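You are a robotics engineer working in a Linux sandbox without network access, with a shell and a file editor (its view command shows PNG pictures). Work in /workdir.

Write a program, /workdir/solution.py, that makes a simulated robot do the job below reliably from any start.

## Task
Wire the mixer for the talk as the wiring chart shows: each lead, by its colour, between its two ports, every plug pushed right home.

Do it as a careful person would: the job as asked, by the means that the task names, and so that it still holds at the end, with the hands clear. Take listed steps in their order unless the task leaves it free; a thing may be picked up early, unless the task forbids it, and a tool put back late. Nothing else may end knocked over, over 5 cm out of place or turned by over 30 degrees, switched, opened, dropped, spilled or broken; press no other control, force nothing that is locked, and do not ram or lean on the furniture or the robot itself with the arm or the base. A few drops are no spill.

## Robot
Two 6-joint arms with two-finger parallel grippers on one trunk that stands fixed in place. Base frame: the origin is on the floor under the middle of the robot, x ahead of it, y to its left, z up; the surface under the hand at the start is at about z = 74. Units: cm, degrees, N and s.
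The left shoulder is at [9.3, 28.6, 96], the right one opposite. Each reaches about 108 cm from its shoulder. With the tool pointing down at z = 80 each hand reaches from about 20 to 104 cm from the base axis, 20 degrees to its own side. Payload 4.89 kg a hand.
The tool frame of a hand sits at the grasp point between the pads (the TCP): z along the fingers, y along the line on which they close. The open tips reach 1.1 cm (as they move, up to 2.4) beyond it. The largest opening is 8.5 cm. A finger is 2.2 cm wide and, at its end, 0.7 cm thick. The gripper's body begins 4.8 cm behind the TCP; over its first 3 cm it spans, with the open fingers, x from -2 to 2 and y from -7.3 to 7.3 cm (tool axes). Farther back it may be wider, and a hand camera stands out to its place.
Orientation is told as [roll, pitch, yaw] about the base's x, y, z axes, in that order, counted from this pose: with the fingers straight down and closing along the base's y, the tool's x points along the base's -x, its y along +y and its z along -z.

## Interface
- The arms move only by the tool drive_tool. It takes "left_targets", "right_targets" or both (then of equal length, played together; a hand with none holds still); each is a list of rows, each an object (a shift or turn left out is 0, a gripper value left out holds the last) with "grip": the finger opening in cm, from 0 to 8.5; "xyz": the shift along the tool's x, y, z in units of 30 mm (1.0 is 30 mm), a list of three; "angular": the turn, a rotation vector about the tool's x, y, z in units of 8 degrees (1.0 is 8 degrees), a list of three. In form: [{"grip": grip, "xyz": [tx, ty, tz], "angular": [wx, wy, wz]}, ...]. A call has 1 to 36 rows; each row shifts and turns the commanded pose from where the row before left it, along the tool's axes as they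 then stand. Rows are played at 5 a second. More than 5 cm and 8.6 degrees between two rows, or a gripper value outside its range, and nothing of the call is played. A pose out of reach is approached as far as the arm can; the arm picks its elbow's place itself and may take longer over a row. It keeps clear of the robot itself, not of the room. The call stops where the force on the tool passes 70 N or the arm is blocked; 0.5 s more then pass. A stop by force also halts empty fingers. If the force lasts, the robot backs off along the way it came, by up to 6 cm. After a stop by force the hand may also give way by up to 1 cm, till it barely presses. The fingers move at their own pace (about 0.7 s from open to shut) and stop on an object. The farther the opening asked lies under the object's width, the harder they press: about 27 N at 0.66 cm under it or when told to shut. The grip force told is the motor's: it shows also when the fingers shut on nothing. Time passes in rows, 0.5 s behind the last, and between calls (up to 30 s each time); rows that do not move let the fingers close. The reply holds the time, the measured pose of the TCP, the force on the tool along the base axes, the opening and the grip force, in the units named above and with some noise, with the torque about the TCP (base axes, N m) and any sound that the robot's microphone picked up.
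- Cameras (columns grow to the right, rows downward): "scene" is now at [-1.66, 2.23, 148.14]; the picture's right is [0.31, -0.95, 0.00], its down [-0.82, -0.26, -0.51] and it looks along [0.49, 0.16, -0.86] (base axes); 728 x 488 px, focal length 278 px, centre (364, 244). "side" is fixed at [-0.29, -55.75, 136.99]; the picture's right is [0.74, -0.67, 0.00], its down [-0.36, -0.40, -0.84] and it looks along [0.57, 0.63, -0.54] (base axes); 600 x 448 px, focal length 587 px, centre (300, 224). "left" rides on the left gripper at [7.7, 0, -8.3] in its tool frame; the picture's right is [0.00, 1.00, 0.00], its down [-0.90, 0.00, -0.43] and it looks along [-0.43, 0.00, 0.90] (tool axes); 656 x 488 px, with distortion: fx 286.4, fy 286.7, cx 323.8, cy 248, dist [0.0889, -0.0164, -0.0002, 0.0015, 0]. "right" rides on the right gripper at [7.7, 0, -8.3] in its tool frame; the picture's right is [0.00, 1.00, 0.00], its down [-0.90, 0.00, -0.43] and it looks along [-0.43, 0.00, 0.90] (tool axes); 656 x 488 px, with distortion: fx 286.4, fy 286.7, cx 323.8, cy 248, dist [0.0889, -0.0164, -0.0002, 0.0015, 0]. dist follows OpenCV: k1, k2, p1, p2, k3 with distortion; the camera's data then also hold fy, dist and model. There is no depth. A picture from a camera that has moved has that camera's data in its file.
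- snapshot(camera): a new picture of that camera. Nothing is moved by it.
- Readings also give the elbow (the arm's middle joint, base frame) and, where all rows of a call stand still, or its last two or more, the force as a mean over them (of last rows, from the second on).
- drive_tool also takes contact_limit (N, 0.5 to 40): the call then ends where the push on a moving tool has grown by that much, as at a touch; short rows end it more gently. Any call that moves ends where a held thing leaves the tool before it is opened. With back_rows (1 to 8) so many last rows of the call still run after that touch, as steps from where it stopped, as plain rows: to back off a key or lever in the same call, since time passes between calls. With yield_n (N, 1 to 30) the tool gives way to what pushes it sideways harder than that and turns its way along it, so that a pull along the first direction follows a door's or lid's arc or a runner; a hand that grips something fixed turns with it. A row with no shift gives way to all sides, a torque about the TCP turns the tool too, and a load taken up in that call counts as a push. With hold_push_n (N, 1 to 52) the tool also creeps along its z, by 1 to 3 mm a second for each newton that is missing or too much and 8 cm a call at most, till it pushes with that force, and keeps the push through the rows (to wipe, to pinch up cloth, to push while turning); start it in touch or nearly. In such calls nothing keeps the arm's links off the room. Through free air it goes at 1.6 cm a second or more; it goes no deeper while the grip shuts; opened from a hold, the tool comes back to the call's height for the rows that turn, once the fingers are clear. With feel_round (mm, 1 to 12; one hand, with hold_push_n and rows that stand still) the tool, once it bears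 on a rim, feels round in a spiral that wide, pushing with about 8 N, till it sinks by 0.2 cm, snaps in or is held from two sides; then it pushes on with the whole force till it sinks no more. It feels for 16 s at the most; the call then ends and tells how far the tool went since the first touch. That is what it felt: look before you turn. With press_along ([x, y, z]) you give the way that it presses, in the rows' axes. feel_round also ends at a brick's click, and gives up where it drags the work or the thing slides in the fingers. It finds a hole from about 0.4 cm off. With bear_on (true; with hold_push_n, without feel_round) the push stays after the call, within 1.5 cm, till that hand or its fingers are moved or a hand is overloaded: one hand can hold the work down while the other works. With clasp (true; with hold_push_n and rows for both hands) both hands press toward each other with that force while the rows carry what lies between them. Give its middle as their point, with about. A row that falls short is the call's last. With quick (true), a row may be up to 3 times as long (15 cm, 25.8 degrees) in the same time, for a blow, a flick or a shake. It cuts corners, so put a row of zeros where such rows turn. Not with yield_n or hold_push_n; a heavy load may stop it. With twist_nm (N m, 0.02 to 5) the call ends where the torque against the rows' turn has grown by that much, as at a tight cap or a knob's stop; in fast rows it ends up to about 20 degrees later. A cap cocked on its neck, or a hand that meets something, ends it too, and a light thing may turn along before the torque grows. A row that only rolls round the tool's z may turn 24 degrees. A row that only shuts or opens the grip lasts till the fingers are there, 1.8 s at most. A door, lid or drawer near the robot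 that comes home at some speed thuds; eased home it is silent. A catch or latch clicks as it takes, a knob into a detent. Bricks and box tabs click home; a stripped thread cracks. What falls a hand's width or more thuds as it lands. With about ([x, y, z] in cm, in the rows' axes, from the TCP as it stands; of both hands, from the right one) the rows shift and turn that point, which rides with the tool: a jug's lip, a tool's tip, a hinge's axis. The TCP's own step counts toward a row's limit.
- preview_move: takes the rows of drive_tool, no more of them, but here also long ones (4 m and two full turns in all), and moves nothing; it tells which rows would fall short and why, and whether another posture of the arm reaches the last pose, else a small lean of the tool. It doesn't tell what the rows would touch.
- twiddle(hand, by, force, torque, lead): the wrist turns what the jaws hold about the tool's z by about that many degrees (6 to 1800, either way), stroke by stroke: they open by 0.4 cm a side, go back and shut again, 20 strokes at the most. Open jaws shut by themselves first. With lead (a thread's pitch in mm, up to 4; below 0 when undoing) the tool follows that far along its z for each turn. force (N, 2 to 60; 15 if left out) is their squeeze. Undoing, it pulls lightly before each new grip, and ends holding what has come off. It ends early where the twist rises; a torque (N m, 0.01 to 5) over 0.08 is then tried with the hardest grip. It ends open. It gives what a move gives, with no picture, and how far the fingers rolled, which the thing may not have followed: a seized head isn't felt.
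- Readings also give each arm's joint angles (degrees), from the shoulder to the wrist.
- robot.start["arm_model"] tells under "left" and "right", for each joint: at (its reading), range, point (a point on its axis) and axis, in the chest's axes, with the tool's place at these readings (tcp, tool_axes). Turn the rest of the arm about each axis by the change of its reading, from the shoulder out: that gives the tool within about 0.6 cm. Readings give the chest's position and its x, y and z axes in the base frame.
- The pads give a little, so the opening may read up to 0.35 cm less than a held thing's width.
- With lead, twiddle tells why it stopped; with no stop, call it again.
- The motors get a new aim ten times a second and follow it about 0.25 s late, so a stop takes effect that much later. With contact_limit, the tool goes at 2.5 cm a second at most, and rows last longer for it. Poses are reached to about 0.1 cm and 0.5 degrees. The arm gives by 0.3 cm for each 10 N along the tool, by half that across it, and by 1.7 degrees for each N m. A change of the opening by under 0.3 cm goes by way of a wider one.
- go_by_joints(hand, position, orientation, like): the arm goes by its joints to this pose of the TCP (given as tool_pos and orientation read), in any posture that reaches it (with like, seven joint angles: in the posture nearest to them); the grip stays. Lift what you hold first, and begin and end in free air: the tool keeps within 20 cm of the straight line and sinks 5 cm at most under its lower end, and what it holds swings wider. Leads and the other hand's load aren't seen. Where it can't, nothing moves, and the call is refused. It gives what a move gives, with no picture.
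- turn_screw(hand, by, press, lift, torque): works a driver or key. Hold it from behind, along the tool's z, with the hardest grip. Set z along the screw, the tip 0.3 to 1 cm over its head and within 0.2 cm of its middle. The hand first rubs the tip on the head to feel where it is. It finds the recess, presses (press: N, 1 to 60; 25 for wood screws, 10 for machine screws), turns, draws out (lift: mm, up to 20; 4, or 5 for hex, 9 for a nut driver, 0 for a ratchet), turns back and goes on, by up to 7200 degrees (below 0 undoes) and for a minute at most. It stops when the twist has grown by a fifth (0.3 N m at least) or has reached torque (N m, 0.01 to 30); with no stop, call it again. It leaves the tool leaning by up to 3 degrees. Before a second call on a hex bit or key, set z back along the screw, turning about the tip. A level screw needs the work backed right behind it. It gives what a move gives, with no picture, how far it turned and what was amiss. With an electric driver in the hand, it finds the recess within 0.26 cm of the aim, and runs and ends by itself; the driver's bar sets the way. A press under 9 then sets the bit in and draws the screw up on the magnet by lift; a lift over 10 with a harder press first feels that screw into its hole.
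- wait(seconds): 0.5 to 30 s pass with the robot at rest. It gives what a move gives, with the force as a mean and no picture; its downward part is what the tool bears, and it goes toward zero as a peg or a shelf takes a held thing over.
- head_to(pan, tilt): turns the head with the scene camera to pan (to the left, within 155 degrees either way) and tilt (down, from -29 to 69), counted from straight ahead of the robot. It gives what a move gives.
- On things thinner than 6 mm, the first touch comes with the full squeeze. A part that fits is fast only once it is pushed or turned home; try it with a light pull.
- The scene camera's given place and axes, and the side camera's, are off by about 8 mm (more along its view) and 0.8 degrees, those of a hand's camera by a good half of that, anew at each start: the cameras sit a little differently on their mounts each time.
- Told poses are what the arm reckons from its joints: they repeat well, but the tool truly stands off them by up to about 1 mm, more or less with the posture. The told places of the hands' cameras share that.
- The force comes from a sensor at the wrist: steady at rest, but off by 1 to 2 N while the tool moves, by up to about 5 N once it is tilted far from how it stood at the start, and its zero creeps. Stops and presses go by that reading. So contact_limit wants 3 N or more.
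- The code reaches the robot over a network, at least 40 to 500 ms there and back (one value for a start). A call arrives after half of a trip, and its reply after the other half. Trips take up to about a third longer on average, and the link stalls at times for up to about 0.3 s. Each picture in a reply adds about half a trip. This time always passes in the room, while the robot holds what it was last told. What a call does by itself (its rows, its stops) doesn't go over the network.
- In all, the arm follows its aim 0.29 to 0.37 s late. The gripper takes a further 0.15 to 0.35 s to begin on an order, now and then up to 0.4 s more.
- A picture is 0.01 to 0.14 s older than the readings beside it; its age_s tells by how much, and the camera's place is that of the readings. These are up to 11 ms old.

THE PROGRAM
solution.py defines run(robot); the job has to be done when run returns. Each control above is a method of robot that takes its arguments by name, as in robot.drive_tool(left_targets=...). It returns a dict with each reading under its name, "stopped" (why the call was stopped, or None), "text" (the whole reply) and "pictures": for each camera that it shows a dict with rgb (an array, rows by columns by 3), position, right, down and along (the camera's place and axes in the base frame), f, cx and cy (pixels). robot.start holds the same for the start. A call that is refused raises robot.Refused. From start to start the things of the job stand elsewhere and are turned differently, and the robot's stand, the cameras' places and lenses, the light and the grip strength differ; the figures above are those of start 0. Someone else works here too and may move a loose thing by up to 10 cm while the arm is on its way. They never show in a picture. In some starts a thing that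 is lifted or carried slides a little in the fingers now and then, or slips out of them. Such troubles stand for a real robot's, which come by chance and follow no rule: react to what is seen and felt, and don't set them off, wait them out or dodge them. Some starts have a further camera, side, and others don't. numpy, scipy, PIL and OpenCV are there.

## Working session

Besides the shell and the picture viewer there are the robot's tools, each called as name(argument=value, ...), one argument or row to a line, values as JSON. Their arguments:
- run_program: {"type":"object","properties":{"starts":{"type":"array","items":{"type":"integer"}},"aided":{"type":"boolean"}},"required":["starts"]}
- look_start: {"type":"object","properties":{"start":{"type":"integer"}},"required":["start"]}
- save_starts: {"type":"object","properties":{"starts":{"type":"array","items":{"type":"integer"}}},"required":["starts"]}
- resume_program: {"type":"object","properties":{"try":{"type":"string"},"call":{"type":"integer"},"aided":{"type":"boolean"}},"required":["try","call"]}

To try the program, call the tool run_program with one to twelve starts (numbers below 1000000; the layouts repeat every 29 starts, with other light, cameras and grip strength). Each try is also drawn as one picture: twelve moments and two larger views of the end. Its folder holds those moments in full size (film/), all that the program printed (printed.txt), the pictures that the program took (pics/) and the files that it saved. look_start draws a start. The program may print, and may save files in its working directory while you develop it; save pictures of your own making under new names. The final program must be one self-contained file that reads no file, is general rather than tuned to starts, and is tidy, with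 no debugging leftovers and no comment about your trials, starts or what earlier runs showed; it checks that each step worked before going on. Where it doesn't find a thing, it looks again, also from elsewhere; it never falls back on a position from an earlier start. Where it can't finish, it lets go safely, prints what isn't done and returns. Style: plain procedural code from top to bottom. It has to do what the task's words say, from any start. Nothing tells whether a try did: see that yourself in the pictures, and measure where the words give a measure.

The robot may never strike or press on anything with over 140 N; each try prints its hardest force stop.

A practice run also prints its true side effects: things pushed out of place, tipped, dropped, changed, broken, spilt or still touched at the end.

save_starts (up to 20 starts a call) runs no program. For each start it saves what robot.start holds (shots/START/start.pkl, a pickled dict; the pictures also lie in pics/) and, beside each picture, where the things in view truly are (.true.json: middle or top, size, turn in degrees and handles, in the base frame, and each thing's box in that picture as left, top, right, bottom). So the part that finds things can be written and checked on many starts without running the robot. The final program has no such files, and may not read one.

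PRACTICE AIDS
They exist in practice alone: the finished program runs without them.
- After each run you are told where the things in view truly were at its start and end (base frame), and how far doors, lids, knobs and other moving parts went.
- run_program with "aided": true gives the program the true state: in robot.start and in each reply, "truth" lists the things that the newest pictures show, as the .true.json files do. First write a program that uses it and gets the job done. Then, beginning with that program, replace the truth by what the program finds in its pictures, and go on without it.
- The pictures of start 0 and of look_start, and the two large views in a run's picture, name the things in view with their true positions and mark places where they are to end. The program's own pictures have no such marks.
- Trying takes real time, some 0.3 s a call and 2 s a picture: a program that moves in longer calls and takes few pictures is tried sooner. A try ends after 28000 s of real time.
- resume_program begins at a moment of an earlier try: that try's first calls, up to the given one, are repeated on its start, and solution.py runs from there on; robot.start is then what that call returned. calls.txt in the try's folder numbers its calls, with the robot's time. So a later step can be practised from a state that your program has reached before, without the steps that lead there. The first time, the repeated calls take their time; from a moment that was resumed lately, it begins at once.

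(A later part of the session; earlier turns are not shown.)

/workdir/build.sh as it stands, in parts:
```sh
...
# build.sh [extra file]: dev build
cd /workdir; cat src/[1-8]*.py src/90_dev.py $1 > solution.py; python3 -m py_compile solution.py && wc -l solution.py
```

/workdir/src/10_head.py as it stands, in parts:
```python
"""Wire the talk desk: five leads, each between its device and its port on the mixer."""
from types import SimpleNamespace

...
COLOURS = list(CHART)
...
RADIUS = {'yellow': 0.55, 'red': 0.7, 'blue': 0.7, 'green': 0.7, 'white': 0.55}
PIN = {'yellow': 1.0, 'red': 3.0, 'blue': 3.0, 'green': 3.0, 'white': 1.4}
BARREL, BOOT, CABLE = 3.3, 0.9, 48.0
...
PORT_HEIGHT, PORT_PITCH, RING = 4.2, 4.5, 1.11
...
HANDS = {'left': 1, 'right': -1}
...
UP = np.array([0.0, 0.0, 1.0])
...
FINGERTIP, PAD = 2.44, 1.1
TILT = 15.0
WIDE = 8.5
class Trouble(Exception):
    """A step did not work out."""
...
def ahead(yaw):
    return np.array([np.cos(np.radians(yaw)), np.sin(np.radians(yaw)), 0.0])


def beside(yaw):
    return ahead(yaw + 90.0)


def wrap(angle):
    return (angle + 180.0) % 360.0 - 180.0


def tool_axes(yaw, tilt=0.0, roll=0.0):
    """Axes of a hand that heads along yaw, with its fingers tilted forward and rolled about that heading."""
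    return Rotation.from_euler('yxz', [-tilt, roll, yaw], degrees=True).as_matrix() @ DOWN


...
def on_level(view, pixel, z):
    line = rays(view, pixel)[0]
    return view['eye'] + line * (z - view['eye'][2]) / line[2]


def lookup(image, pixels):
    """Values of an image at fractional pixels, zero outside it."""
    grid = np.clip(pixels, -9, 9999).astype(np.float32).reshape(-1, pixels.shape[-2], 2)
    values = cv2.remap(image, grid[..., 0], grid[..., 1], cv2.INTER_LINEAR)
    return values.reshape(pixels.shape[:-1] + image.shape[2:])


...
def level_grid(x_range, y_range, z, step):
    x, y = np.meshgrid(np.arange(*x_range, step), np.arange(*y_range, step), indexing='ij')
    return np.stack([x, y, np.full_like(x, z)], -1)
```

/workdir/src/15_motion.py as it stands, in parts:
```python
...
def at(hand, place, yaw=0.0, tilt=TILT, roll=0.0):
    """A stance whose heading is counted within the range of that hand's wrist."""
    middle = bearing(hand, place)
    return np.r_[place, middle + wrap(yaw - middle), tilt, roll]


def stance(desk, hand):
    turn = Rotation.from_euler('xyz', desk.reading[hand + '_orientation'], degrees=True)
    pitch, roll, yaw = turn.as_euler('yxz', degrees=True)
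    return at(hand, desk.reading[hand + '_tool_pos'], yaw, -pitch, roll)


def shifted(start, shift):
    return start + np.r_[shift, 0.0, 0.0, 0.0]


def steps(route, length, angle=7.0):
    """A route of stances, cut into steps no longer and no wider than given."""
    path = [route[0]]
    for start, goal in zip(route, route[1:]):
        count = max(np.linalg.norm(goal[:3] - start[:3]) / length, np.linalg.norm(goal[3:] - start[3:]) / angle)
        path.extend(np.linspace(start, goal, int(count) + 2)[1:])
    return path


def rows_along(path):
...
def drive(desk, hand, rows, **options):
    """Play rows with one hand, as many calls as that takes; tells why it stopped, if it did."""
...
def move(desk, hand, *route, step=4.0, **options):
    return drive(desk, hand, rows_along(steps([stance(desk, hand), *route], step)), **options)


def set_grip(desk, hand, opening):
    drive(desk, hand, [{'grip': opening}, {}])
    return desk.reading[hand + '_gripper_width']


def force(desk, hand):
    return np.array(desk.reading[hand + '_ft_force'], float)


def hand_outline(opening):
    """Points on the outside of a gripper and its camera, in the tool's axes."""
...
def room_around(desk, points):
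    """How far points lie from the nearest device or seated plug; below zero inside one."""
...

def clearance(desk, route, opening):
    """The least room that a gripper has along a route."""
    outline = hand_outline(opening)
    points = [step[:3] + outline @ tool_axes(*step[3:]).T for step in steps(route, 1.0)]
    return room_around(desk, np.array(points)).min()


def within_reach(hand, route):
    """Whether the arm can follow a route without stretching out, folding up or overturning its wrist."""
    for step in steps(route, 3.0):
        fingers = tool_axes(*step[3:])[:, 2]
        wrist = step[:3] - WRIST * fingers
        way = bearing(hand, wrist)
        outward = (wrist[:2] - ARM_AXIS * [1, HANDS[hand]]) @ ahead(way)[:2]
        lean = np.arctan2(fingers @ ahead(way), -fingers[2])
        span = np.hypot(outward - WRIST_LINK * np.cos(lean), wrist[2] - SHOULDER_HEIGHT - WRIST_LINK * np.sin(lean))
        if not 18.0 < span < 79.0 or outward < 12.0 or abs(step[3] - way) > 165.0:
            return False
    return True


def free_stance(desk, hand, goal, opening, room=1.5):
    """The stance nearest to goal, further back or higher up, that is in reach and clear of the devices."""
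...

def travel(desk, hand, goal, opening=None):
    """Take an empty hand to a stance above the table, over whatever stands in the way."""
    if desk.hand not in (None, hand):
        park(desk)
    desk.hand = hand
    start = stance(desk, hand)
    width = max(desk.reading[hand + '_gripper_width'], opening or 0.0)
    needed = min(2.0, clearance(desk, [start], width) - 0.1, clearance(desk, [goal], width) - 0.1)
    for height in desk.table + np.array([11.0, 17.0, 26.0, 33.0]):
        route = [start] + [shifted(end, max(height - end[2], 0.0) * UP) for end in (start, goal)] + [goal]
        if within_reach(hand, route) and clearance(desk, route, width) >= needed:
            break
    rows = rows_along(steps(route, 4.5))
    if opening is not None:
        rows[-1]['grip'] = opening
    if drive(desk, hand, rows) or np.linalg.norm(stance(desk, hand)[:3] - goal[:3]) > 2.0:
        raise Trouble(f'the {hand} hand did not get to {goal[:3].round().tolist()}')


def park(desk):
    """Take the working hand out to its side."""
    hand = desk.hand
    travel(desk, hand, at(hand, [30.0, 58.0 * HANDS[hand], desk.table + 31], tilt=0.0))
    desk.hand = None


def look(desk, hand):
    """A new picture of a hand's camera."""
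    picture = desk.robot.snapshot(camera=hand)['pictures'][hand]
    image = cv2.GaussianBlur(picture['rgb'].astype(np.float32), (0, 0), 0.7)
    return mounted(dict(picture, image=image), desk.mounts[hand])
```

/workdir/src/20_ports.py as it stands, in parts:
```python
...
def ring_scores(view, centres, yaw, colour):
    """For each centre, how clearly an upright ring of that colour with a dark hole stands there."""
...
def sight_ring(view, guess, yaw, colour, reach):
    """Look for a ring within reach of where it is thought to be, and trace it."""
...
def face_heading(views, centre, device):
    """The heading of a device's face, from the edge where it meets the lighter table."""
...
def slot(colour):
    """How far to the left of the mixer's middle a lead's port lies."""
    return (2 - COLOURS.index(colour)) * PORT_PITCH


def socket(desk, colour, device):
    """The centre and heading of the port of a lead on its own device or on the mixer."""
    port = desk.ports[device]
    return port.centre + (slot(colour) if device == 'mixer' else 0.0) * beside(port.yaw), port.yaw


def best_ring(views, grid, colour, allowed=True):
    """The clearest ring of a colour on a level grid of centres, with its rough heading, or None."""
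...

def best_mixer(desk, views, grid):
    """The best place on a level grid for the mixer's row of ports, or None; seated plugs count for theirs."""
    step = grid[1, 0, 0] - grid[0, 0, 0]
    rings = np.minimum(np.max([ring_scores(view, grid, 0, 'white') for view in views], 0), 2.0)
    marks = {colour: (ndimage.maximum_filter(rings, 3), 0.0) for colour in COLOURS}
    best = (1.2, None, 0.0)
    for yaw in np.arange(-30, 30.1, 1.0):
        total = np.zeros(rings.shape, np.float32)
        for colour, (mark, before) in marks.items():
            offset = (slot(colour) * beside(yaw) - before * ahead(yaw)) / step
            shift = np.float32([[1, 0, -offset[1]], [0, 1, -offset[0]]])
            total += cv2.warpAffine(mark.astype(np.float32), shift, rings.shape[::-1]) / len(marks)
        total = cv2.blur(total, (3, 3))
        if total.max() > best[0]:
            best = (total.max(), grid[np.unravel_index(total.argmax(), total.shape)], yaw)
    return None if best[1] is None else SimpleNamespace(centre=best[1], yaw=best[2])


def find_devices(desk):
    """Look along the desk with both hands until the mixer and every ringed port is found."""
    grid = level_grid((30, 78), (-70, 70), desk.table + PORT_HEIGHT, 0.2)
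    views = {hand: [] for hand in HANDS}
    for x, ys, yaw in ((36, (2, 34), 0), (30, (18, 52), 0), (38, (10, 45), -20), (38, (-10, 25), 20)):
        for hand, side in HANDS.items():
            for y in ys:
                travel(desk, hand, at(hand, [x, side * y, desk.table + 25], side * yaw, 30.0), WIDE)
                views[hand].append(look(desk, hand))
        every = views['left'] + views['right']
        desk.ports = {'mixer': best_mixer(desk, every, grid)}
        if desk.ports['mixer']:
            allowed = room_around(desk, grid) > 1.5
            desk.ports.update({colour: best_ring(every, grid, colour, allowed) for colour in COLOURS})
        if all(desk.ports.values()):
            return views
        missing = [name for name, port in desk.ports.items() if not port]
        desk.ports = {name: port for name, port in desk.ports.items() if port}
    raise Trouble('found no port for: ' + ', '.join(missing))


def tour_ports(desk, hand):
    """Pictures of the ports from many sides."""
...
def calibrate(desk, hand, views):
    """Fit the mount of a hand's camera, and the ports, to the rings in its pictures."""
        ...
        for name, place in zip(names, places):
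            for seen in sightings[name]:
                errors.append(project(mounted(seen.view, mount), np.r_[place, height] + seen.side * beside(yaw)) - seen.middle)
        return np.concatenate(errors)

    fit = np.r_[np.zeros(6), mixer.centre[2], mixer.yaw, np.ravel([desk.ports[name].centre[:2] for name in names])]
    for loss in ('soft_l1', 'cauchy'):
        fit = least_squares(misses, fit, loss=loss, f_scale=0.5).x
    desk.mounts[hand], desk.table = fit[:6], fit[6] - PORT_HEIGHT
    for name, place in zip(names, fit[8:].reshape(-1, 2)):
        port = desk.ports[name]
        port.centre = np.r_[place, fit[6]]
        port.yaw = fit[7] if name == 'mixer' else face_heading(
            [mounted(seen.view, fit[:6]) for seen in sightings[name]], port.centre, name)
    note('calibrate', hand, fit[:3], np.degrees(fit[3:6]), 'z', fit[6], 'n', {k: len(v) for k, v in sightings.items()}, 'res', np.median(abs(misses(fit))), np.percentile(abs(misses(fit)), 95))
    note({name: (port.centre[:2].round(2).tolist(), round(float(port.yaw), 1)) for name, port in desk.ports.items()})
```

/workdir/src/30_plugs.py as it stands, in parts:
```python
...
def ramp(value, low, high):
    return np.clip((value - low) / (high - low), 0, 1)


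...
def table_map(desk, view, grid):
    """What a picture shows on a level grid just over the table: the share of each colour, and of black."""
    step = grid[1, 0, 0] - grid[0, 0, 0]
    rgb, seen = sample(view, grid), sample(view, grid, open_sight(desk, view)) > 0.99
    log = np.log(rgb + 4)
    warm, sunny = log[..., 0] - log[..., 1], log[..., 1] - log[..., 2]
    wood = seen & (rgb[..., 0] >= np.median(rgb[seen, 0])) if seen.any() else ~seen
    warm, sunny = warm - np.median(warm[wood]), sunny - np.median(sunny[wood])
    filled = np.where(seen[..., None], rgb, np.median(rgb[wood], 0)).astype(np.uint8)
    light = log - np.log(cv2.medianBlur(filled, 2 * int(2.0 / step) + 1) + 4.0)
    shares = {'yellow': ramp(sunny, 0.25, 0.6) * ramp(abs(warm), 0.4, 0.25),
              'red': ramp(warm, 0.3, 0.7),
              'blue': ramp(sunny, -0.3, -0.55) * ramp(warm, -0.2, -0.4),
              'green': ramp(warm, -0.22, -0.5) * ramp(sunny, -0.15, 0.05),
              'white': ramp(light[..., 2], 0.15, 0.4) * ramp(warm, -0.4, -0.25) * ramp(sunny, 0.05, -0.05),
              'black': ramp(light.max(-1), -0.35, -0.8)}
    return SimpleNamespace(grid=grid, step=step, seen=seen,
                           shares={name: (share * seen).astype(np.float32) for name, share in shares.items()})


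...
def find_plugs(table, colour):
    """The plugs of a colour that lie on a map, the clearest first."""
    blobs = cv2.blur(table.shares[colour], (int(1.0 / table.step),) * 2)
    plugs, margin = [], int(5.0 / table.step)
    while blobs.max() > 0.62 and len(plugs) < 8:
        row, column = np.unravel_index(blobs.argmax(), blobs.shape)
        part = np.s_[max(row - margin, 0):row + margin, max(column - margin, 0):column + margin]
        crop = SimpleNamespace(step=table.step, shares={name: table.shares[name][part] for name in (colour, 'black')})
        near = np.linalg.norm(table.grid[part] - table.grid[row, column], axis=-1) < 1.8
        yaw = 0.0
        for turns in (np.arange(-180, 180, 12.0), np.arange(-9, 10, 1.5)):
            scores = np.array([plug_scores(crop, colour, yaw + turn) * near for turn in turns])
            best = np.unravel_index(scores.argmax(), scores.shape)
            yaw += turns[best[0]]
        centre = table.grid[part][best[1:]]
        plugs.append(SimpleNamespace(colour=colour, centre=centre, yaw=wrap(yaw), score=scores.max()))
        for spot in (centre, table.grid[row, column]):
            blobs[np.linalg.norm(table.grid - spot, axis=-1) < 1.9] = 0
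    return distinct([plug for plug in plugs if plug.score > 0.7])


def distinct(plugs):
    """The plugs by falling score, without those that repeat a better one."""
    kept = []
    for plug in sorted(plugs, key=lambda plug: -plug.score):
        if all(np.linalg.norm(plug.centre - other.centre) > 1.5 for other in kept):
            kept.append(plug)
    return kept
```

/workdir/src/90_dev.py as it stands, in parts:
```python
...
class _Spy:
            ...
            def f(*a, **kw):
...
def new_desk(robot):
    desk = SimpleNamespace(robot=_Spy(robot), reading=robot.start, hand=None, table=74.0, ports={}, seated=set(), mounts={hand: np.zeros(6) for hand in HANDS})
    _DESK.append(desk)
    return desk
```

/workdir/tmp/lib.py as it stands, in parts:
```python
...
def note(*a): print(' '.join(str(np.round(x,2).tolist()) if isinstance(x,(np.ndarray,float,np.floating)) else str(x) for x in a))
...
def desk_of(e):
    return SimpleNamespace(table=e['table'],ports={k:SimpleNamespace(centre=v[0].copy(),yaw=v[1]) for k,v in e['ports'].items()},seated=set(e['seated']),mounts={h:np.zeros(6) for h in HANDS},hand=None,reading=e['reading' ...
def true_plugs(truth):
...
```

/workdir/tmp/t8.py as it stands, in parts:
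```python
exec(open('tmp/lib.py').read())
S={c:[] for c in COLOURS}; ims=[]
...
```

View /workdir/tmp/a.png

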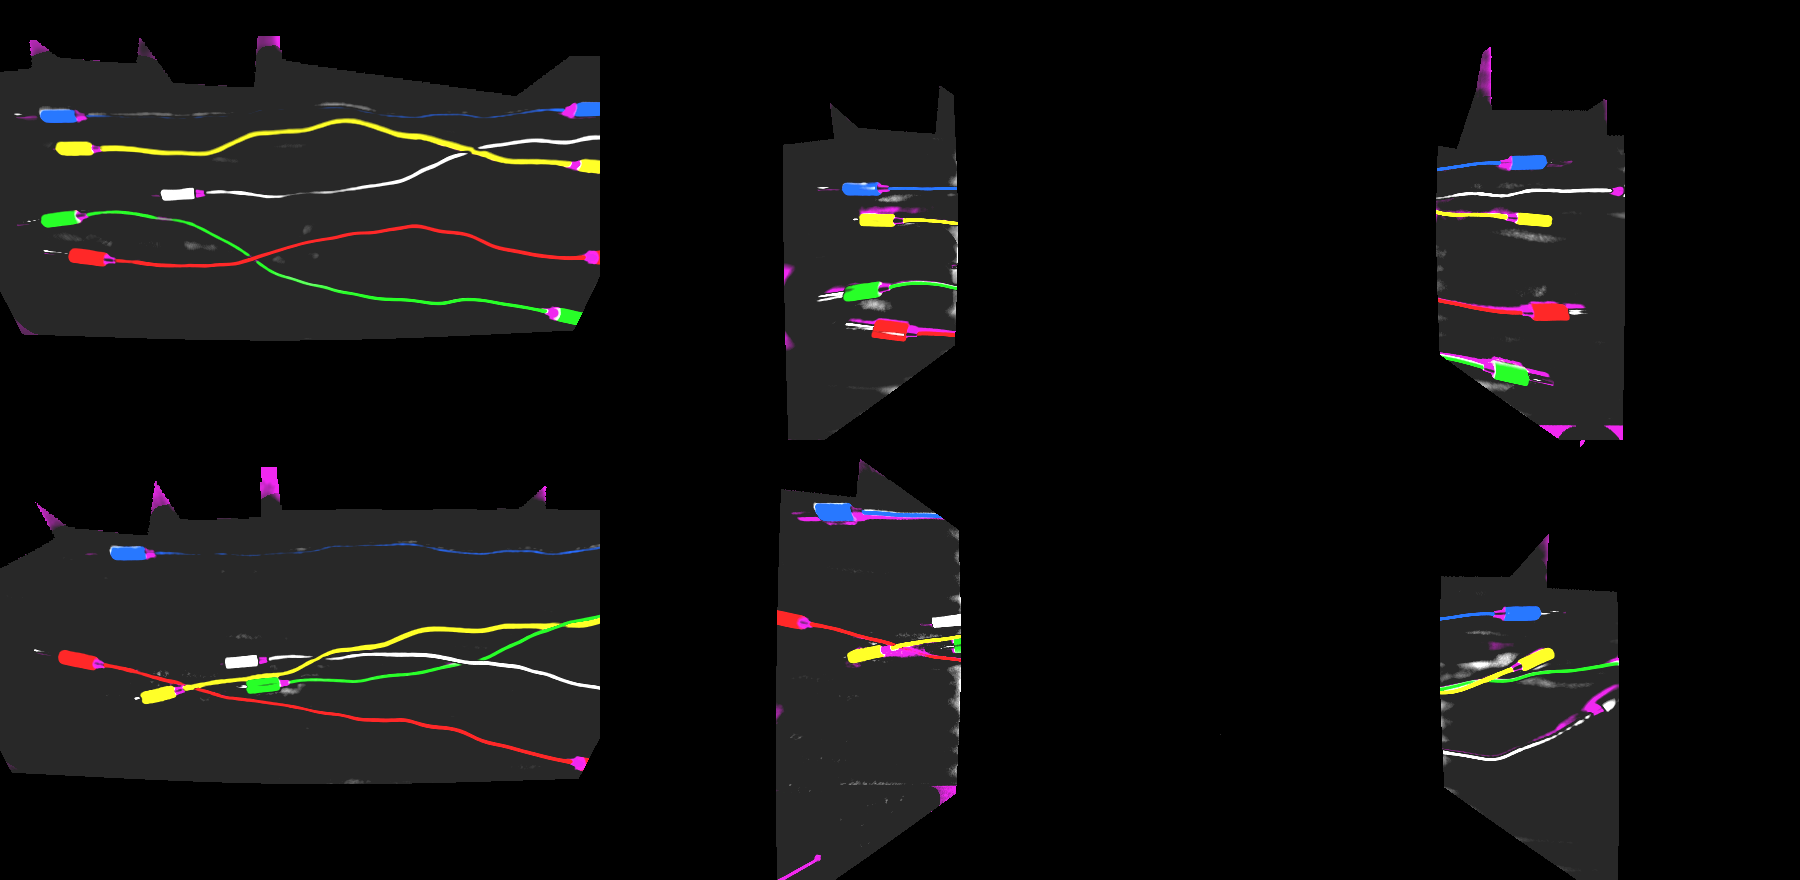

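```bash
cd /workdir && python3 - <<'E'
s=open('src/30_plugs.py').read()
s=s.replace("ramp(warm, -0.4, -0.25) * ramp(sunny, 0.05, -0.05)","ramp(warm, -0.4, -0.25) * ramp(warm + sunny, -0.04, -0.16)")
s=s.replace("""'blue': ramp(sunny, -0.3, -0.55) * ramp(warm, -0.2, -0.4),""","""'blue': ramp(sunny, -0.25, -0.5) * ramp(warm, -0.15, -0.35),""")
s=s.replace('''    """The plugs by falling score, without those that repeat a better one."""''','''    """The plugs by falling score, without those that lie on a better one or on the start of its cable."""''')
s=s.replace('''        if all(np.linalg.norm(plug.centre - other.centre) > 1.5 for other in kept):
''','''        if all(np.linalg.norm(plug.centre - other.centre + back * ahead(other.yaw)) > 1.2
               for other in kept for back in range(-1, 6)):
''')
s=s.replace("plug.score > 0.7","plug.score > 0.8")
s+='''

def look_down(desk, hand, goal, step):
    """A map of the table from a stance, or from the nearest free one; the other hand goes if this one can't."""
    for hand in (hand, other(hand)):
        place = free_stance(desk, hand, at(hand, goal[:3], *goal[3:]), WIDE)
        if place is not None and np.linalg.norm(place[:2] - goal[:2]) < 7.0:
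            travel(desk, hand, place, WIDE)
            view = look(desk, hand)
            x, y, _ = on_level(view, np.array([view['cx'], 0.6 * view['cy']]), desk.table)
            span = 0.9 * (view['eye'][2] - desk.table)
            return table_map(desk, view, level_grid((x - span, x + span), (y - span, y + span), desk.table + 0.6, step))
    return None


def search_plugs(desk, hand, colour, side, wanted):
    """Look over the table, beginning on one side, until so many loose plugs of a colour are found."""
    mixer, plugs = desk.ports['mixer'].centre, []
    for back, across, yaw in ((14, 22, 0), (14, -22, 0), (14, -52, 0), (14, 45, 0), (14, 0, 0), (8, 30, 90), (8, -30, -90),
                              (8, 0, 90), (-8, 35, 0), (-8, -35, 0), (26, 15, 0), (26, -15, 0)):
        across *= side if abs(across) == 22 else 1
        goal = np.r_[mixer[0] - back, mixer[1] + across, desk.table + 28, yaw, 0.0, 0.0]
        table = look_down(desk, desk.hand or hand, goal, 0.12)
        plugs = distinct(plugs + (find_plugs(table, colour) if table else []))
        if len(plugs) >= wanted:
            break
    note('search', colour, [(p.centre[:2].round(1).tolist(), round(float(p.yaw)), round(float(p.score), 2)) for p in plugs])
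    if not plugs:
        raise Trouble(f'found no loose {colour} plug')
    return plugs[:wanted]


def inspect_plug(desk, hand, plug):
    """A plug as seen from close above, with a map of what lies around it."""
    for height, turn, forward in ((14, 0, -1), (20, 180, 2), (24, 90, 3)):
        goal = np.r_[plug.centre + height * UP + forward * ahead(plug.yaw + turn), plug.yaw + turn, 0.0, 0.0]
        table = look_down(desk, hand, goal, 0.08)
        found = find_plugs(table, plug.colour) if table else []
        found = [seen for seen in found if np.linalg.norm(seen.centre - plug.centre) < 3.0]
        if found:
            return found[0], table
    raise Trouble(f'the {plug.colour} plug is not where it was seen')


def clutter(table, plug, back, front, inner, outer):
    """The area of leads on a map in the two strips beside a plug's axis; what isn't seen counts a little."""
    along, across = np.meshgrid(np.arange(back, front, 0.1), np.arange(-outer, outer + 0.01, 0.1))
    points = plug.centre + along[..., None] * ahead(plug.yaw) + across[..., None] * beside(plug.yaw)
    pixels = (points - table.grid[0, 0])[..., 1::-1] / table.step
    leads = np.max([lookup(table.shares[colour], pixels) for colour in COLOURS], 0) > 0.5
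    unseen = 1 - lookup(table.seen.astype(np.float32), pixels)
    return 0.01 * np.sum((leads + 0.1 * unseen) * (abs(across) >= inner))
'''
open('src/30_plugs.py','w').write(s)

s=open('src/10_head.py').read()
s=s.replace('''def wrap(angle)''','''def other(hand):
    return 'left' if hand == 'right' else 'right'


def wrap(angle)''')
open('src/10_head.py','w').write(s)

s=open('src/20_ports.py').read()
a=s.index('def best_mixer'); b=s.index('def find_devices')
s=s[:a]+'''def best_mixer(desk, views, grid, likely_yaw=0.0):
    """The best place on a level grid for the mixer, going by the ports in its row that are still free, or None."""
    step = grid[1, 0, 0] - grid[0, 0, 0]
    rings = np.minimum(np.max([ring_scores(view, grid, likely_yaw, 'white') for view in views], 0), 2.0)
    rings = ndimage.maximum_filter(rings, 3).astype(np.float32)
    sides = [slot(colour) for colour in COLOURS if (colour, 'mixer') not in desk.seated]
    best = (1.2, None, 0.0)
    for turn in np.arange(-30, 30.1, 1.0):
        shifts = [side * beside(likely_yaw + turn) / step for side in sides]
        total = np.mean([cv2.warpAffine(rings, np.float32([[1, 0, -shift[1]], [0, 1, -shift[0]]]), rings.shape[::-1])
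                         for shift in shifts], 0)
        total = cv2.blur(total, (3, 3)) - 0.002 * abs(turn)
        if total.max() > best[0]:
            best = (total.max(), grid[np.unravel_index(total.argmax(), total.shape)], likely_yaw + turn)
    return None if best[1] is None else SimpleNamespace(centre=best[1], yaw=best[2])


'''+s[b:]
s=s.replace("desk.mounts[hand], desk.table = fit[:6], fit[6] - PORT_HEIGHT","desk.mounts[hand], desk.port_levels[hand], desk.table = fit[:6], fit[6], fit[6] - PORT_HEIGHT")
s+='''

def update_port(desk, hand, view, colour, device):
    """Measure a free port anew in a picture; tells how far it is from where it was, or None if it isn't seen."""
    (x, y, _), before = desk.ports[device].centre, socket(desk, colour, device)[0]
    grid = level_grid((x - 12, x + 12), (y - 22, y + 22), desk.port_levels[hand], 0.15)
    if device == 'mixer':
        port = best_mixer(desk, [view], grid, desk.ports[device].yaw)
    else:
        port = best_ring([view], grid, colour, np.hypot(grid[..., 0] - x, grid[..., 1] - y) < 12)
    side = slot(colour) if device == 'mixer' else 0.0
    ring = 'white' if device == 'mixer' else colour
    seen = port and sight_ring(view, port.centre + side * beside(port.yaw), port.yaw, ring, 0.6)
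    if not seen:
        return None
    centre = on_level(view, seen.middle, desk.port_levels[hand])
    port.yaw = face_heading([view], centre - side * beside(port.yaw), device)
    port.centre = centre - side * beside(port.yaw)
    desk.ports[device] = port
    note('port', colour, device, centre, port.yaw, 'moved', centre - before)
    return np.linalg.norm(centre - before)
'''
open('src/20_ports.py','w').write(s)

s=open('src/15_motion.py').read()
a=s.index('def clearance'); b=s.index('def within_reach')
s=s[:a]+'''def clearance(desk, route, opening, load=()):
    """The least room that a gripper has along a route; load adds points that it holds, in the tool's axes."""
    outline = np.vstack([hand_outline(opening), *load])
    points = [step[:3] + outline @ tool_axes(*step[3:]).T for step in steps(route, 1.0)]
    return room_around(desk, np.array(points)).min()


'''+s[b:]
a=s.index('def travel'); b=s.index('def park')
s=s[:a]+'''def find_route(desk, hand, start, goal, opening, height, load=()):
    """A way between two stances that crosses the table at this height at least and keeps off the devices."""
    ends = min(clearance(desk, [start], opening, load), clearance(desk, [goal], opening, load))
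    for rise, back, out in sorted(product((0, 6, 12, 22), (0, 4, 9, -5, -12), (0, 3)), key=lambda way: way[0] + abs(way[1]) + way[2]):
        route = [start, goal]
        route[1:1] = [shifted(end, max(desk.table + height + rise - end[2], 0.0) * UP - shift * ahead(0))
                      for end, shift in ((start, out), (start, out + back), (goal, out + back), (goal, out))]
        if (within_reach(hand, route[1:]) and clearance(desk, route[2:4], opening, load) > min(ends, 1.5) + 0.5
                and clearance(desk, route, opening, load) > min(ends, 1.5) - 0.15):
            return route
    return None


def travel(desk, hand, goal, opening=None):
    """Take an empty hand to a stance above the table, after parking the other one."""
    if desk.hand not in (None, hand):
        park(desk)
    desk.hand = hand
    width = max(desk.reading[hand + '_gripper_width'], opening or 0.0)
    route = find_route(desk, hand, stance(desk, hand), goal, width, 11.0)
    if route is None:
        raise Trouble(f'the {hand} hand has no way to {goal[:3].round().tolist()}')
    rows = rows_along(steps(route, 4.5))
    if opening is not None:
        rows[len(rows) // 2]['grip'] = opening
    if drive(desk, hand, rows) or np.linalg.norm(stance(desk, hand)[:3] - goal[:3]) > 2.0:
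        raise Trouble(f'the {hand} hand did not get to {goal[:3].round().tolist()}')


'''+s[b:]
s=s.replace('''        path.extend(np.linspace(start, goal, int(count) + 2)[1:])
    return path
''','''        path.extend(np.linspace(start, goal, int(np.ceil(count)) + 1)[1:])
    return path
''')
s=s.replace('''    rows = rows_along(steps(route, 4.5))
''','''    rows = rows_along(steps(route, 4.5)) or [{}]
''')
open('src/15_motion.py','w').write(s)
s=open('src/10_head.py').read()
s=s.replace("from types import","from itertools import product\nfrom types import")
open('src/10_head.py','w').write(s)
s=open('src/90_dev.py').read()
s=s.replace("seated=set(), mounts","seated=set(), port_levels={}, mounts")
open('src/90_dev.py','w').write(s)
s=open('tmp/lib.py').read()
s=s.replace("seated=set(e['seated']),","seated=set(e['seated']),port_levels={h:e['table']+4.2 for h in HANDS},")
open('tmp/lib.py','w').write(s)
E
cat > src/40_grasp.py <<'E'


# ---------------------------------------------------------------- picking up and laying down

def grip_opening(colour):
    return 2 * RADIUS[colour] + 0.7


def grasp_stance(desk, hand, plug, flip=0.0, tilt=TILT, roll=0.0, along=GRASP_AT):
    """The stance with the fingertips on the table and the pads on either side of a lying plug."""
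    axes = tool_axes(plug.yaw + flip, tilt, roll)
    tips = [(x, y * (grip_opening(plug.colour) / 2 + 0.7), FINGERTIP) for x in (-PAD, PAD) for y in (-1, 1)]
    drop = -min(tips @ axes[2]) - RADIUS[plug.colour]
    axis_point = np.r_[plug.centre[:2], desk.table + RADIUS[plug.colour]] + along * ahead(plug.yaw)
    return at(hand, axis_point + axes[:, 2] * drop / axes[2, 2], plug.yaw + flip, tilt, roll)


def holding(desk, hand, plug, grasp):
    """How a lying plug sits in a hand at that stance: the middle of its barrel and its axis, in the tool's axes."""
    axes = tool_axes(*grasp[3:])
    centre = np.r_[plug.centre[:2], desk.table + RADIUS[plug.colour]]
    return SimpleNamespace(hand=hand, colour=plug.colour, centre=(centre - grasp[:3]) @ axes * [1, 0, 1],
                           axis=ahead(plug.yaw) @ axes, turn=wrap(grasp[3] - plug.yaw), lean=grasp[4:])


def stance_for(hold, centre, yaw):
    """The stance that puts the barrel of a held plug at centre, pointing along yaw."""
    axes = tool_axes(yaw + hold.turn, *hold.lean)
    return at(hold.hand, centre - axes @ hold.centre, yaw + hold.turn, *hold.lean)


def plug_outline(hold):
    return [hold.centre + np.outer(np.linspace(-BARREL / 2, BARREL / 2 + PIN[hold.colour], 6), hold.axis)]


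def can_take(desk, hand, grasp, colour, room=0.25):
    """Whether a hand can come straight down to a grasp, and leave it."""
    route = [shifted(grasp, 9 * UP), grasp]
    return within_reach(hand, route) and clearance(desk, route, grip_opening(colour) + 0.3) > room


def can_plug(desk, hand, colour, device):
    centre, yaw = socket(desk, colour, device)
    return all(within_reach(hand, [at(hand, centre - back * ahead(yaw) + height * UP, yaw)])
               for back, height in ((1, 2), (7, 2), (7, 13)))


def pad_clutter(table, plug, along):
    """How much of other leads lies where the fingers would come down."""
    return clutter(table, plug, along - PAD - 0.3, along + PAD + 0.1,
                   RADIUS[plug.colour] + 0.25, grip_opening(plug.colour) / 2 + 0.8)


def lies_clean(table, plug):
    """Whether a plug lies flat and has room for the fingers: no other lead is under, over or next to it."""
    radius = RADIUS[plug.colour]
    crossing = clutter(table, plug, -BARREL / 2 - BOOT, BARREL / 2, radius + 0.25, radius + 0.6)
    return crossing < 0.12 and pad_clutter(table, plug, GRASP_AT) < 0.12


def any_grasps(desk, table, plug):
    """The grasps that will do for shifting a plug, the best first."""
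    ways = []
    for along in (GRASP_AT, 0.6, -1.0, 1.3, -1.5):
        mess = pad_clutter(table, plug, along)
        for hand, flip, roll in product(HANDS, (0, 180), (0, 6, -6, 11, -11, 15, -15, 19, -19, 24, -24)):
            cost = 10 * mess + 2 * abs(along - GRASP_AT) + (roll / 9) ** 2 + flip / 180 + (hand != desk.hand)
            ways.append((cost, hand, flip, roll, along))
    for cost, hand, flip, roll, along in sorted(ways):
        grasp = grasp_stance(desk, hand, plug, flip, 0.0, roll, along)
        if can_take(desk, hand, grasp, plug.colour):
            yield hand, grasp


def touch_down(desk, hand, goal):
    """Lower a hand onto the table at goal, or onto whatever lies there; tells how far above goal that is."""
    if not move(desk, hand, shifted(goal, 1.6 * UP), step=0.5, contact_limit=5.0):
        move(desk, hand, shifted(goal, 1.3 * UP), shifted(goal, -0.4 * UP), step=0.13, contact_limit=3.0)
    return stance(desk, hand)[2] - goal[2]


def held(desk, hold):
    return abs(desk.reading[hold.hand + '_gripper_width'] - 2 * RADIUS[hold.colour]) < 0.25


def pick_up(desk, hand, plug, grasp):
    """Shut the fingers on a lying plug; gives how it is held."""
    travel(desk, hand, shifted(grasp, 9 * UP), grip_opening(plug.colour))
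    move(desk, hand, shifted(grasp, 4.5 * UP))
    above = touch_down(desk, hand, grasp)
    move(desk, hand, shifted(stance(desk, hand), 0.06 * UP))
    if above > 0.7:
        raise Trouble(f'the fingers came down on something at the {plug.colour} plug')
    width = set_grip(desk, hand, 0.0)
    hold = holding(desk, hand, plug, shifted(stance(desk, hand), (grasp[2] + above - stance(desk, hand)[2]) * 0 * UP))
    hold.above = above
    note('pick', plug.colour, hand, grasp, 'above', above, 'width', width, 'F', force(desk, hand), 'hold', hold.centre)
    desk.hold = hold
    if not held(desk, hold):
        raise Trouble(f'the fingers did not shut on the {plug.colour} plug alone')
    return hold


def carry(desk, hold, goal, height=8.0):
    """Take a held plug to a stance without straining its lead."""
    hand = hold.hand
    route = find_route(desk, hand, stance(desk, hand), goal, 2 * RADIUS[hold.colour], height, plug_outline(hold))
    if route is None:
        raise Trouble(f'found no way for the {hold.colour} plug')
    stopped = move(desk, hand, *route[1:], step=2.0, contact_limit=5.0)
    if not held(desk, hold):
        raise Trouble(f'the {hold.colour} plug slipped out of the fingers')
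    if stopped or np.linalg.norm(stance(desk, hand)[:3] - goal[:3]) > 1.5:
        raise Trouble(f'the {hold.colour} lead is caught')


def lay_down(desk, hold, centre, yaw):
    """Put a held plug on the table and let go of it."""
    goal = stance_for(hold, np.r_[centre[:2], desk.table + RADIUS[hold.colour]], yaw)
    carry(desk, hold, shifted(goal, 3 * UP), 6.0)
    touch_down(desk, hold.hand, goal)
    let_go(desk)


def let_go(desk):
    """Open the working hand a little and lift it clear."""
    hand = desk.hand
    move(desk, hand, shifted(stance(desk, hand), 0.1 * UP))
    set_grip(desk, hand, desk.reading[hand + '_gripper_width'] + 1.0)
    desk.hold = None
    move(desk, hand, shifted(stance(desk, hand), 6 * UP), step=2.0)


def free_spot(desk, table, plug, hold, device):
    """A place and heading near a plug where it would lie clean, and from where a hand could plug it in."""
    spots = [(np.hypot(x, y) + abs(turn) / 12 + 0.5 * max(-x, 0), x, y, turn)
             for x, y, turn in product(np.arange(-12, 12.1, 1.5), np.arange(-15, 15.1, 1.5), (0, 25, -25, 60, -60, 100, -100))]
    best = (np.inf, None)
    for cost, x, y, turn in sorted(spots):
        if cost > best[0]:
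            break
        spot = SimpleNamespace(colour=plug.colour, yaw=plug.yaw + turn,
                               centre=plug.centre + x * ahead(plug.yaw) + y * beside(plug.yaw))
        cost += 6 * clutter(table, spot, -3.5, 2.5, 0.0, 2.4) + 2 * clutter(table, spot, 2.5, 5.0, 0.0, 1.0)
        if cost < best[0] and can_take(desk, hold.hand, stance_for(hold, spot.centre, spot.yaw), plug.colour, 1.0) and any(
                can_plug(desk, hand, plug.colour, device) and
                can_take(desk, hand, grasp_stance(desk, hand, spot), plug.colour, 1.5) for hand in HANDS):
            best = (cost, spot)
    return best[1]


def shift_plug(desk, table, plug, device):
    """Move a plug that lies badly to where it can be taken properly."""
    for (hand, grasp), _ in zip(any_grasps(desk, table, plug), range(8)):
        spot = free_spot(desk, table, plug, holding(desk, hand, plug, grasp), device)
        if spot:
            note('shift', plug.colour, plug.centre, plug.yaw, 'to', spot.centre, spot.yaw)
            hold = pick_up(desk, hand, plug, grasp)
            back_out(desk, table, plug, hold)
            lay_down(desk, hold, spot.centre, spot.yaw)
            return spot
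    raise Trouble(f'the {plug.colour} plug lies out of reach of the fingers')


def back_out(desk, table, plug, hold):
    """Draw a plug that was just taken out from under any lead that crosses its pin."""
    tip = BARREL / 2 + PIN[plug.colour]
    if clutter(table, plug, BARREL / 2 + 0.3, tip + 0.2, 0.45, 0.9) > 0.12:
        start = stance(desk, hold.hand)
        route = [shifted(start, 0.3 * UP), shifted(start, 0.5 * UP - (PIN[plug.colour] + 0.8) * ahead(plug.yaw))]
        if clearance(desk, route, 2 * RADIUS[plug.colour]) > 0.2:
            move(desk, hold.hand, *route, step=0.5, contact_limit=5.0)


def take_plug(desk, plug, device):
    """Get a plug into the hand that will plug it in, level and pointing the way the hand does."""
    colour = plug.colour
    for attempt in range(4):
        middle = (plug.centre[1] + socket(desk, colour, device)[0][1]) / 2
        hands = [hand for hand in sorted(HANDS, key=lambda hand: -HANDS[hand] * middle) if can_plug(desk, hand, colour, device)]
        plug, table = inspect_plug(desk, hands[0], plug)
        note('inspect', colour, plug.centre, plug.yaw, plug.score, 'clean', lies_clean(table, plug), pad_clutter(table, plug, GRASP_AT))
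        for hand in hands:
            grasp = grasp_stance(desk, hand, plug)
            if can_take(desk, hand, grasp, colour) and (lies_clean(table, plug) or attempt > 1):
                hold = pick_up(desk, hand, plug, grasp)
                look(desk, hand)
                back_out(desk, table, plug, hold)
                return hold
        plug = shift_plug(desk, table, plug, device)
    raise Trouble(f'the {colour} plug would not lie where it can be taken')
E
sed -i 's/^TILT = 15.0/TILT, GRASP_AT = 15.0, -0.3/' src/10_head.py
cat > tmp/run2.py <<'E'


def truth_of(desk, name):
    for t in desk.reading.get('truth') or []:
        if t['name'] == name: return t['centre']

def plug_in(desk, hold, device):
    hand, colour = hold.hand, hold.colour
    for side in (2.25, -2.25, 6.75, -6.75):
        centre, yaw = socket(desk, colour, device)
        carry(desk, hold, stance_for(hold, centre - 6.5 * ahead(yaw) + side * beside(yaw) + 11 * UP, yaw))
        moved = update_port(desk, hand, look(desk, hand), colour, device)
        if moved is not None and moved < 1.5:
            break
    else:
        raise Trouble('port not seen')
    centre, yaw = socket(desk, colour, device)
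    centre[2] = desk.table + PORT_HEIGHT
    home = stance_for(hold, centre - BARREL / 2 * ahead(yaw), yaw)
    ready = shifted(home, -(PIN[colour] + 0.8) * ahead(yaw))
    move(desk, hand, shifted(ready, -ahead(yaw)), step=2.0, contact_limit=5.0)
    move(desk, hand, ready)
    f0 = force(desk, hand)
    look(desk, hand)
    depth = -(PIN[colour] + 0.8)
    line = []
    for i in range(45):
        drive(desk, hand, [{'xyz': (0.2 * ahead(yaw) @ tool_axes(*home[3:]) / 3).tolist()}])
        d = stance(desk, hand)[:3] - home[:3]; f = force(desk, hand) - f0
        line.append(f"{d @ ahead(yaw):.2f}:{-f @ ahead(yaw):.0f}({f @ beside(yaw):.0f},{f[2]:.0f})" + ('SNAP' if 'snap' in desk.reading['text'] else ''))
        if -f @ ahead(yaw) > 22 or d @ ahead(yaw) > 3:
            break
    note(colour, device, ' '.join(line))
    move(desk, hand, stance(desk, hand))
    for i in range(8):
        if -(force(desk, hand) - f0) @ ahead(yaw) < 4: break
        drive(desk, hand, [{'xyz': (-0.15 * ahead(yaw) @ tool_axes(*home[3:]) / 3).tolist()}])
    desk.ports[device].centre = desk.ports[device].centre + max(d @ ahead(yaw), 0) * ahead(yaw)
    set_grip(desk, hand, 2 * RADIUS[colour] + 1.2)
    desk.seated.add((colour, device))
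    move(desk, hand, shifted(stance(desk, hand), 7 * UP - 2 * ahead(yaw)), step=2.0)


def run(robot):
    desk = new_desk(robot)
    for hand in HANDS:
        start = stance(desk, hand)
        move(desk, hand, shifted(start, max(desk.table + 33 - start[2], 0) * UP))
        desk.hand = hand
        park(desk)
    views = find_devices(desk)
    for hand in ('right', 'left'):
        calibrate(desk, hand, views[hand] + tour_ports(desk, hand))
    jobs = [(c, c) for c in ('yellow', 'red', 'blue')] + [(c, 'mixer') for c in ('yellow', 'red', 'blue')] + [('white', 'white'), ('green', 'green'), ('green', 'mixer'), ('white', 'mixer')]
    for colour, device in jobs:
        side = 1 if colour in ('yellow', 'red', 'blue') else -1
        try:
            if device == 'mixer':
                plug = search_plugs(desk, 'right', colour, -side, 1)[0]
            else:
                plug = max(search_plugs(desk, 'left', colour, -side, 2), key=lambda p: side * p.centre[1])
            hold = take_plug(desk, plug, device)
            plug_in(desk, hold, device)
        except Trouble as trouble:
            note('TROUBLE', colour, device, trouble)
            let_go(desk)
    park(desk)
E
./build.sh tmp/run2.py
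```

```text
948 solution.py
```

run_program(
  starts=[59,65],
  aided=true,
)

```text
start 59: the program ran to its end; ended at 865 s after 572 calls; force stops 0; side effects: none; picture: runs/008_start59/film.png
truly, at the start (base frame, cm): yellow lead middle [51.7, 5.0, 74.3]; yellow plug middle [51.0, 31.0, 74.6], turned -16.0 degrees; yellow plug middle [49.4, -20.9, 74.6], turned -81.0 degrees; red lead middle [41.1, 3.6, 74.3]; red plug middle [40.2, 30.6, 74.7], turned -168.0 degrees; red plug middle [40.2, -23.4, 74.7], turned -136.0 degrees; blue lead middle [54.7, 6.1, 74.3]; blue plug middle [54.2, 33.5, 74.7], turned -159.0 degrees; blue plug middle [55.1, -21.3, 74.7], turned -4.0 degrees; green lead middle [39.0, 7.1, 74.3]; green plug middle [43.8, 33.4, 74.7], turned -164.0 degrees; green plug middle [34.0, -19.5, 74.7], turned -92.0 degrees; white lead middle [49.5, -5.3, 74.3]; white plug middle [46.5, 20.9, 74.6], turned -175.0 degrees; white plug middle [52.2, -31.6, 74.6], turned -38.0 degrees; guest microphone middle [63.0, 17.3, 84.6], turned -94.0 degrees
truly, at the end (base frame, cm): yellow lead middle [47.1, 20.9, 75.0]; yellow plug middle [59.1, 39.7, 78.2], turned 35.0 degrees; yellow plug middle [46.4, -4.8, 74.6], turned -177.0 degrees; red lead middle [51.2, 10.4, 77.4]; red plug middle [60.2, 29.4, 78.3], turned 35.0 degrees; red plug middle [60.5, 2.3, 78.3], turned 124.0 degrees; blue lead middle [50.0, -4.4, 76.5]; blue plug middle [57.3, 12.3, 74.7], turned 167.0 degrees; blue plug middle [60.5, -2.2, 78.3], turned -90.0 degrees; green lead middle [51.3, -9.5, 76.8]; green plug middle [60.5, -6.6, 78.3], turned 76.0 degrees; green plug middle [60.5, -22.0, 78.3], turned 133.0 degrees; white lead middle [50.8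, -17.6, 76.1]; white plug middle [59.7, -11.1, 78.3], turned 73.0 degrees; white plug middle [59.7, -35.0, 78.3], turned 129.0 degrees; label middle [49.8, -80.0, 81.5], turned -90.0 degrees

start 65: the program crashed; ended at 292 s after 153 calls; force stops 0; side effects: none; picture: runs/008_start65/film.png
truly, at the start (base frame, cm): yellow lead middle [45.4, 4.5, 74.3]; yellow plug middle [45.0, 30.9, 74.6], turned 176.0 degrees; yellow plug middle [45.6, -21.9, 74.6], turned 8.0 degrees; red lead middle [37.3, -6.9, 74.3]; red plug middle [32.2, 19.9, 74.7], turned -127.0 degrees; red plug middle [42.6, -33.7, 74.7], turned -106.0 degrees; blue lead middle [51.0, 5.5, 74.3]; blue plug middle [50.9, 32.9, 74.7], turned -159.0 degrees; blue plug middle [50.9, -21.9, 74.7], turned -5.0 degrees; green lead middle [37.2, 0.1, 74.3]; green plug middle [37.9, 26.4, 74.7], turned -143.0 degrees; green plug middle [34.1, -25.8, 74.7], turned -163.0 degrees; white lead middle [42.2, 1.8, 74.3]; white plug middle [41.8, 28.4, 74.6], turned -177.0 degrees; white plug middle [42.5, -24.8, 74.6], turned -176.0 degrees; host microphone middle [60.3, 32.2, 84.6], turned -94.0 degrees
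truly, at the end (base frame, cm): yellow lead middle [40.7, 24.7, 75.1]; yellow plug middle [50.9, 44.3, 78.2], turned 15.0 degrees; yellow plug middle [44.4, -0.1, 74.6], turned -157.0 degrees; red lead middle [39.8, 17.3, 75.3]; red plug middle [55.2, 32.5, 78.3], turned 19.0 degrees; red plug middle [38.9, -8.6, 74.7], turned 168.0 degrees; blue lead middle [51.0, 5.5, 74.3]; blue plug middle [50.9, 32.9, 74.7], turned -159.0 degrees; blue plug middle [50.9, -21.9, 74.7], turned -5.0 degrees; green lead middle [37.5, 0.0, 74.4]; green plug middle [37.9, 26.4, 74.7], turned -174.0 degrees; green plug middle [34.1, -25.8, 74.7], turned -163.0 degrees; white lead middle [42.2, 1.8, 74.3]; white plug middle [41.8, 28.4, 74.6], turned 175.0 degrees; white plug middle [42.5, -24.8, 74.6], turned 175.0 degrees; host microphone middle [60.8, 32.2, 84.6], turned -94.0 degrees
Traceback (most recent call last):
  File "solution.py", line 943, in run
    hold = take_plug(desk, plug, device)
  File "solution.py", line 846, in take_plug
    plug = shift_plug(desk, table, plug, device)
  File "solution.py", line 818, in shift_plug
    raise Trouble(f'the {plug.colour} plug lies out of reach of the fingers')
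<run_path>.Trouble: the blue plug lies out of reach of the fingers

During handling of the above exception, another exception occurred:

Traceback (most recent call last):
  File "solution.py", line 947, in run
    let_go(desk)
    ~~~~~~^^^^^^
  File "solution.py", line 785, in let_go
    set_grip(desk, hand, desk.reading[hand + '_gripper_width'] + 1.0)
    ~~~~~~~~^^^^^^^^^^^^^^^^^^^^^^^^^^^^^^^^^^^^^^^^^^^^^^^^^^^^^^^^^
  File "solution.py", line 178, in set_grip
    drive(desk, hand, [{'grip': opening}, {}])
    ~~~~~^^^^^^^^^^^^^^^^^^^^^^^^^^^^^^^^^^^^^
  File "solution.py", line 167, in drive
    desk.reading = desk.robot.drive_tool(**{hand + '_targets': rows[first:first + 36]}, **options)
                   ~~~~~~~~~~~~~~~~~~~~~^^^^^^^^^^^^^^^^^^^^^^^^^^^^^^^^^^^^^^^^^^^^^^^^^^^^^^^^^^
  File "solution.py", line 867, in f
    r = v(*a, **kw); _N[0] += 1
Refused: 9.52 is not a number from 0 to 8.5
```

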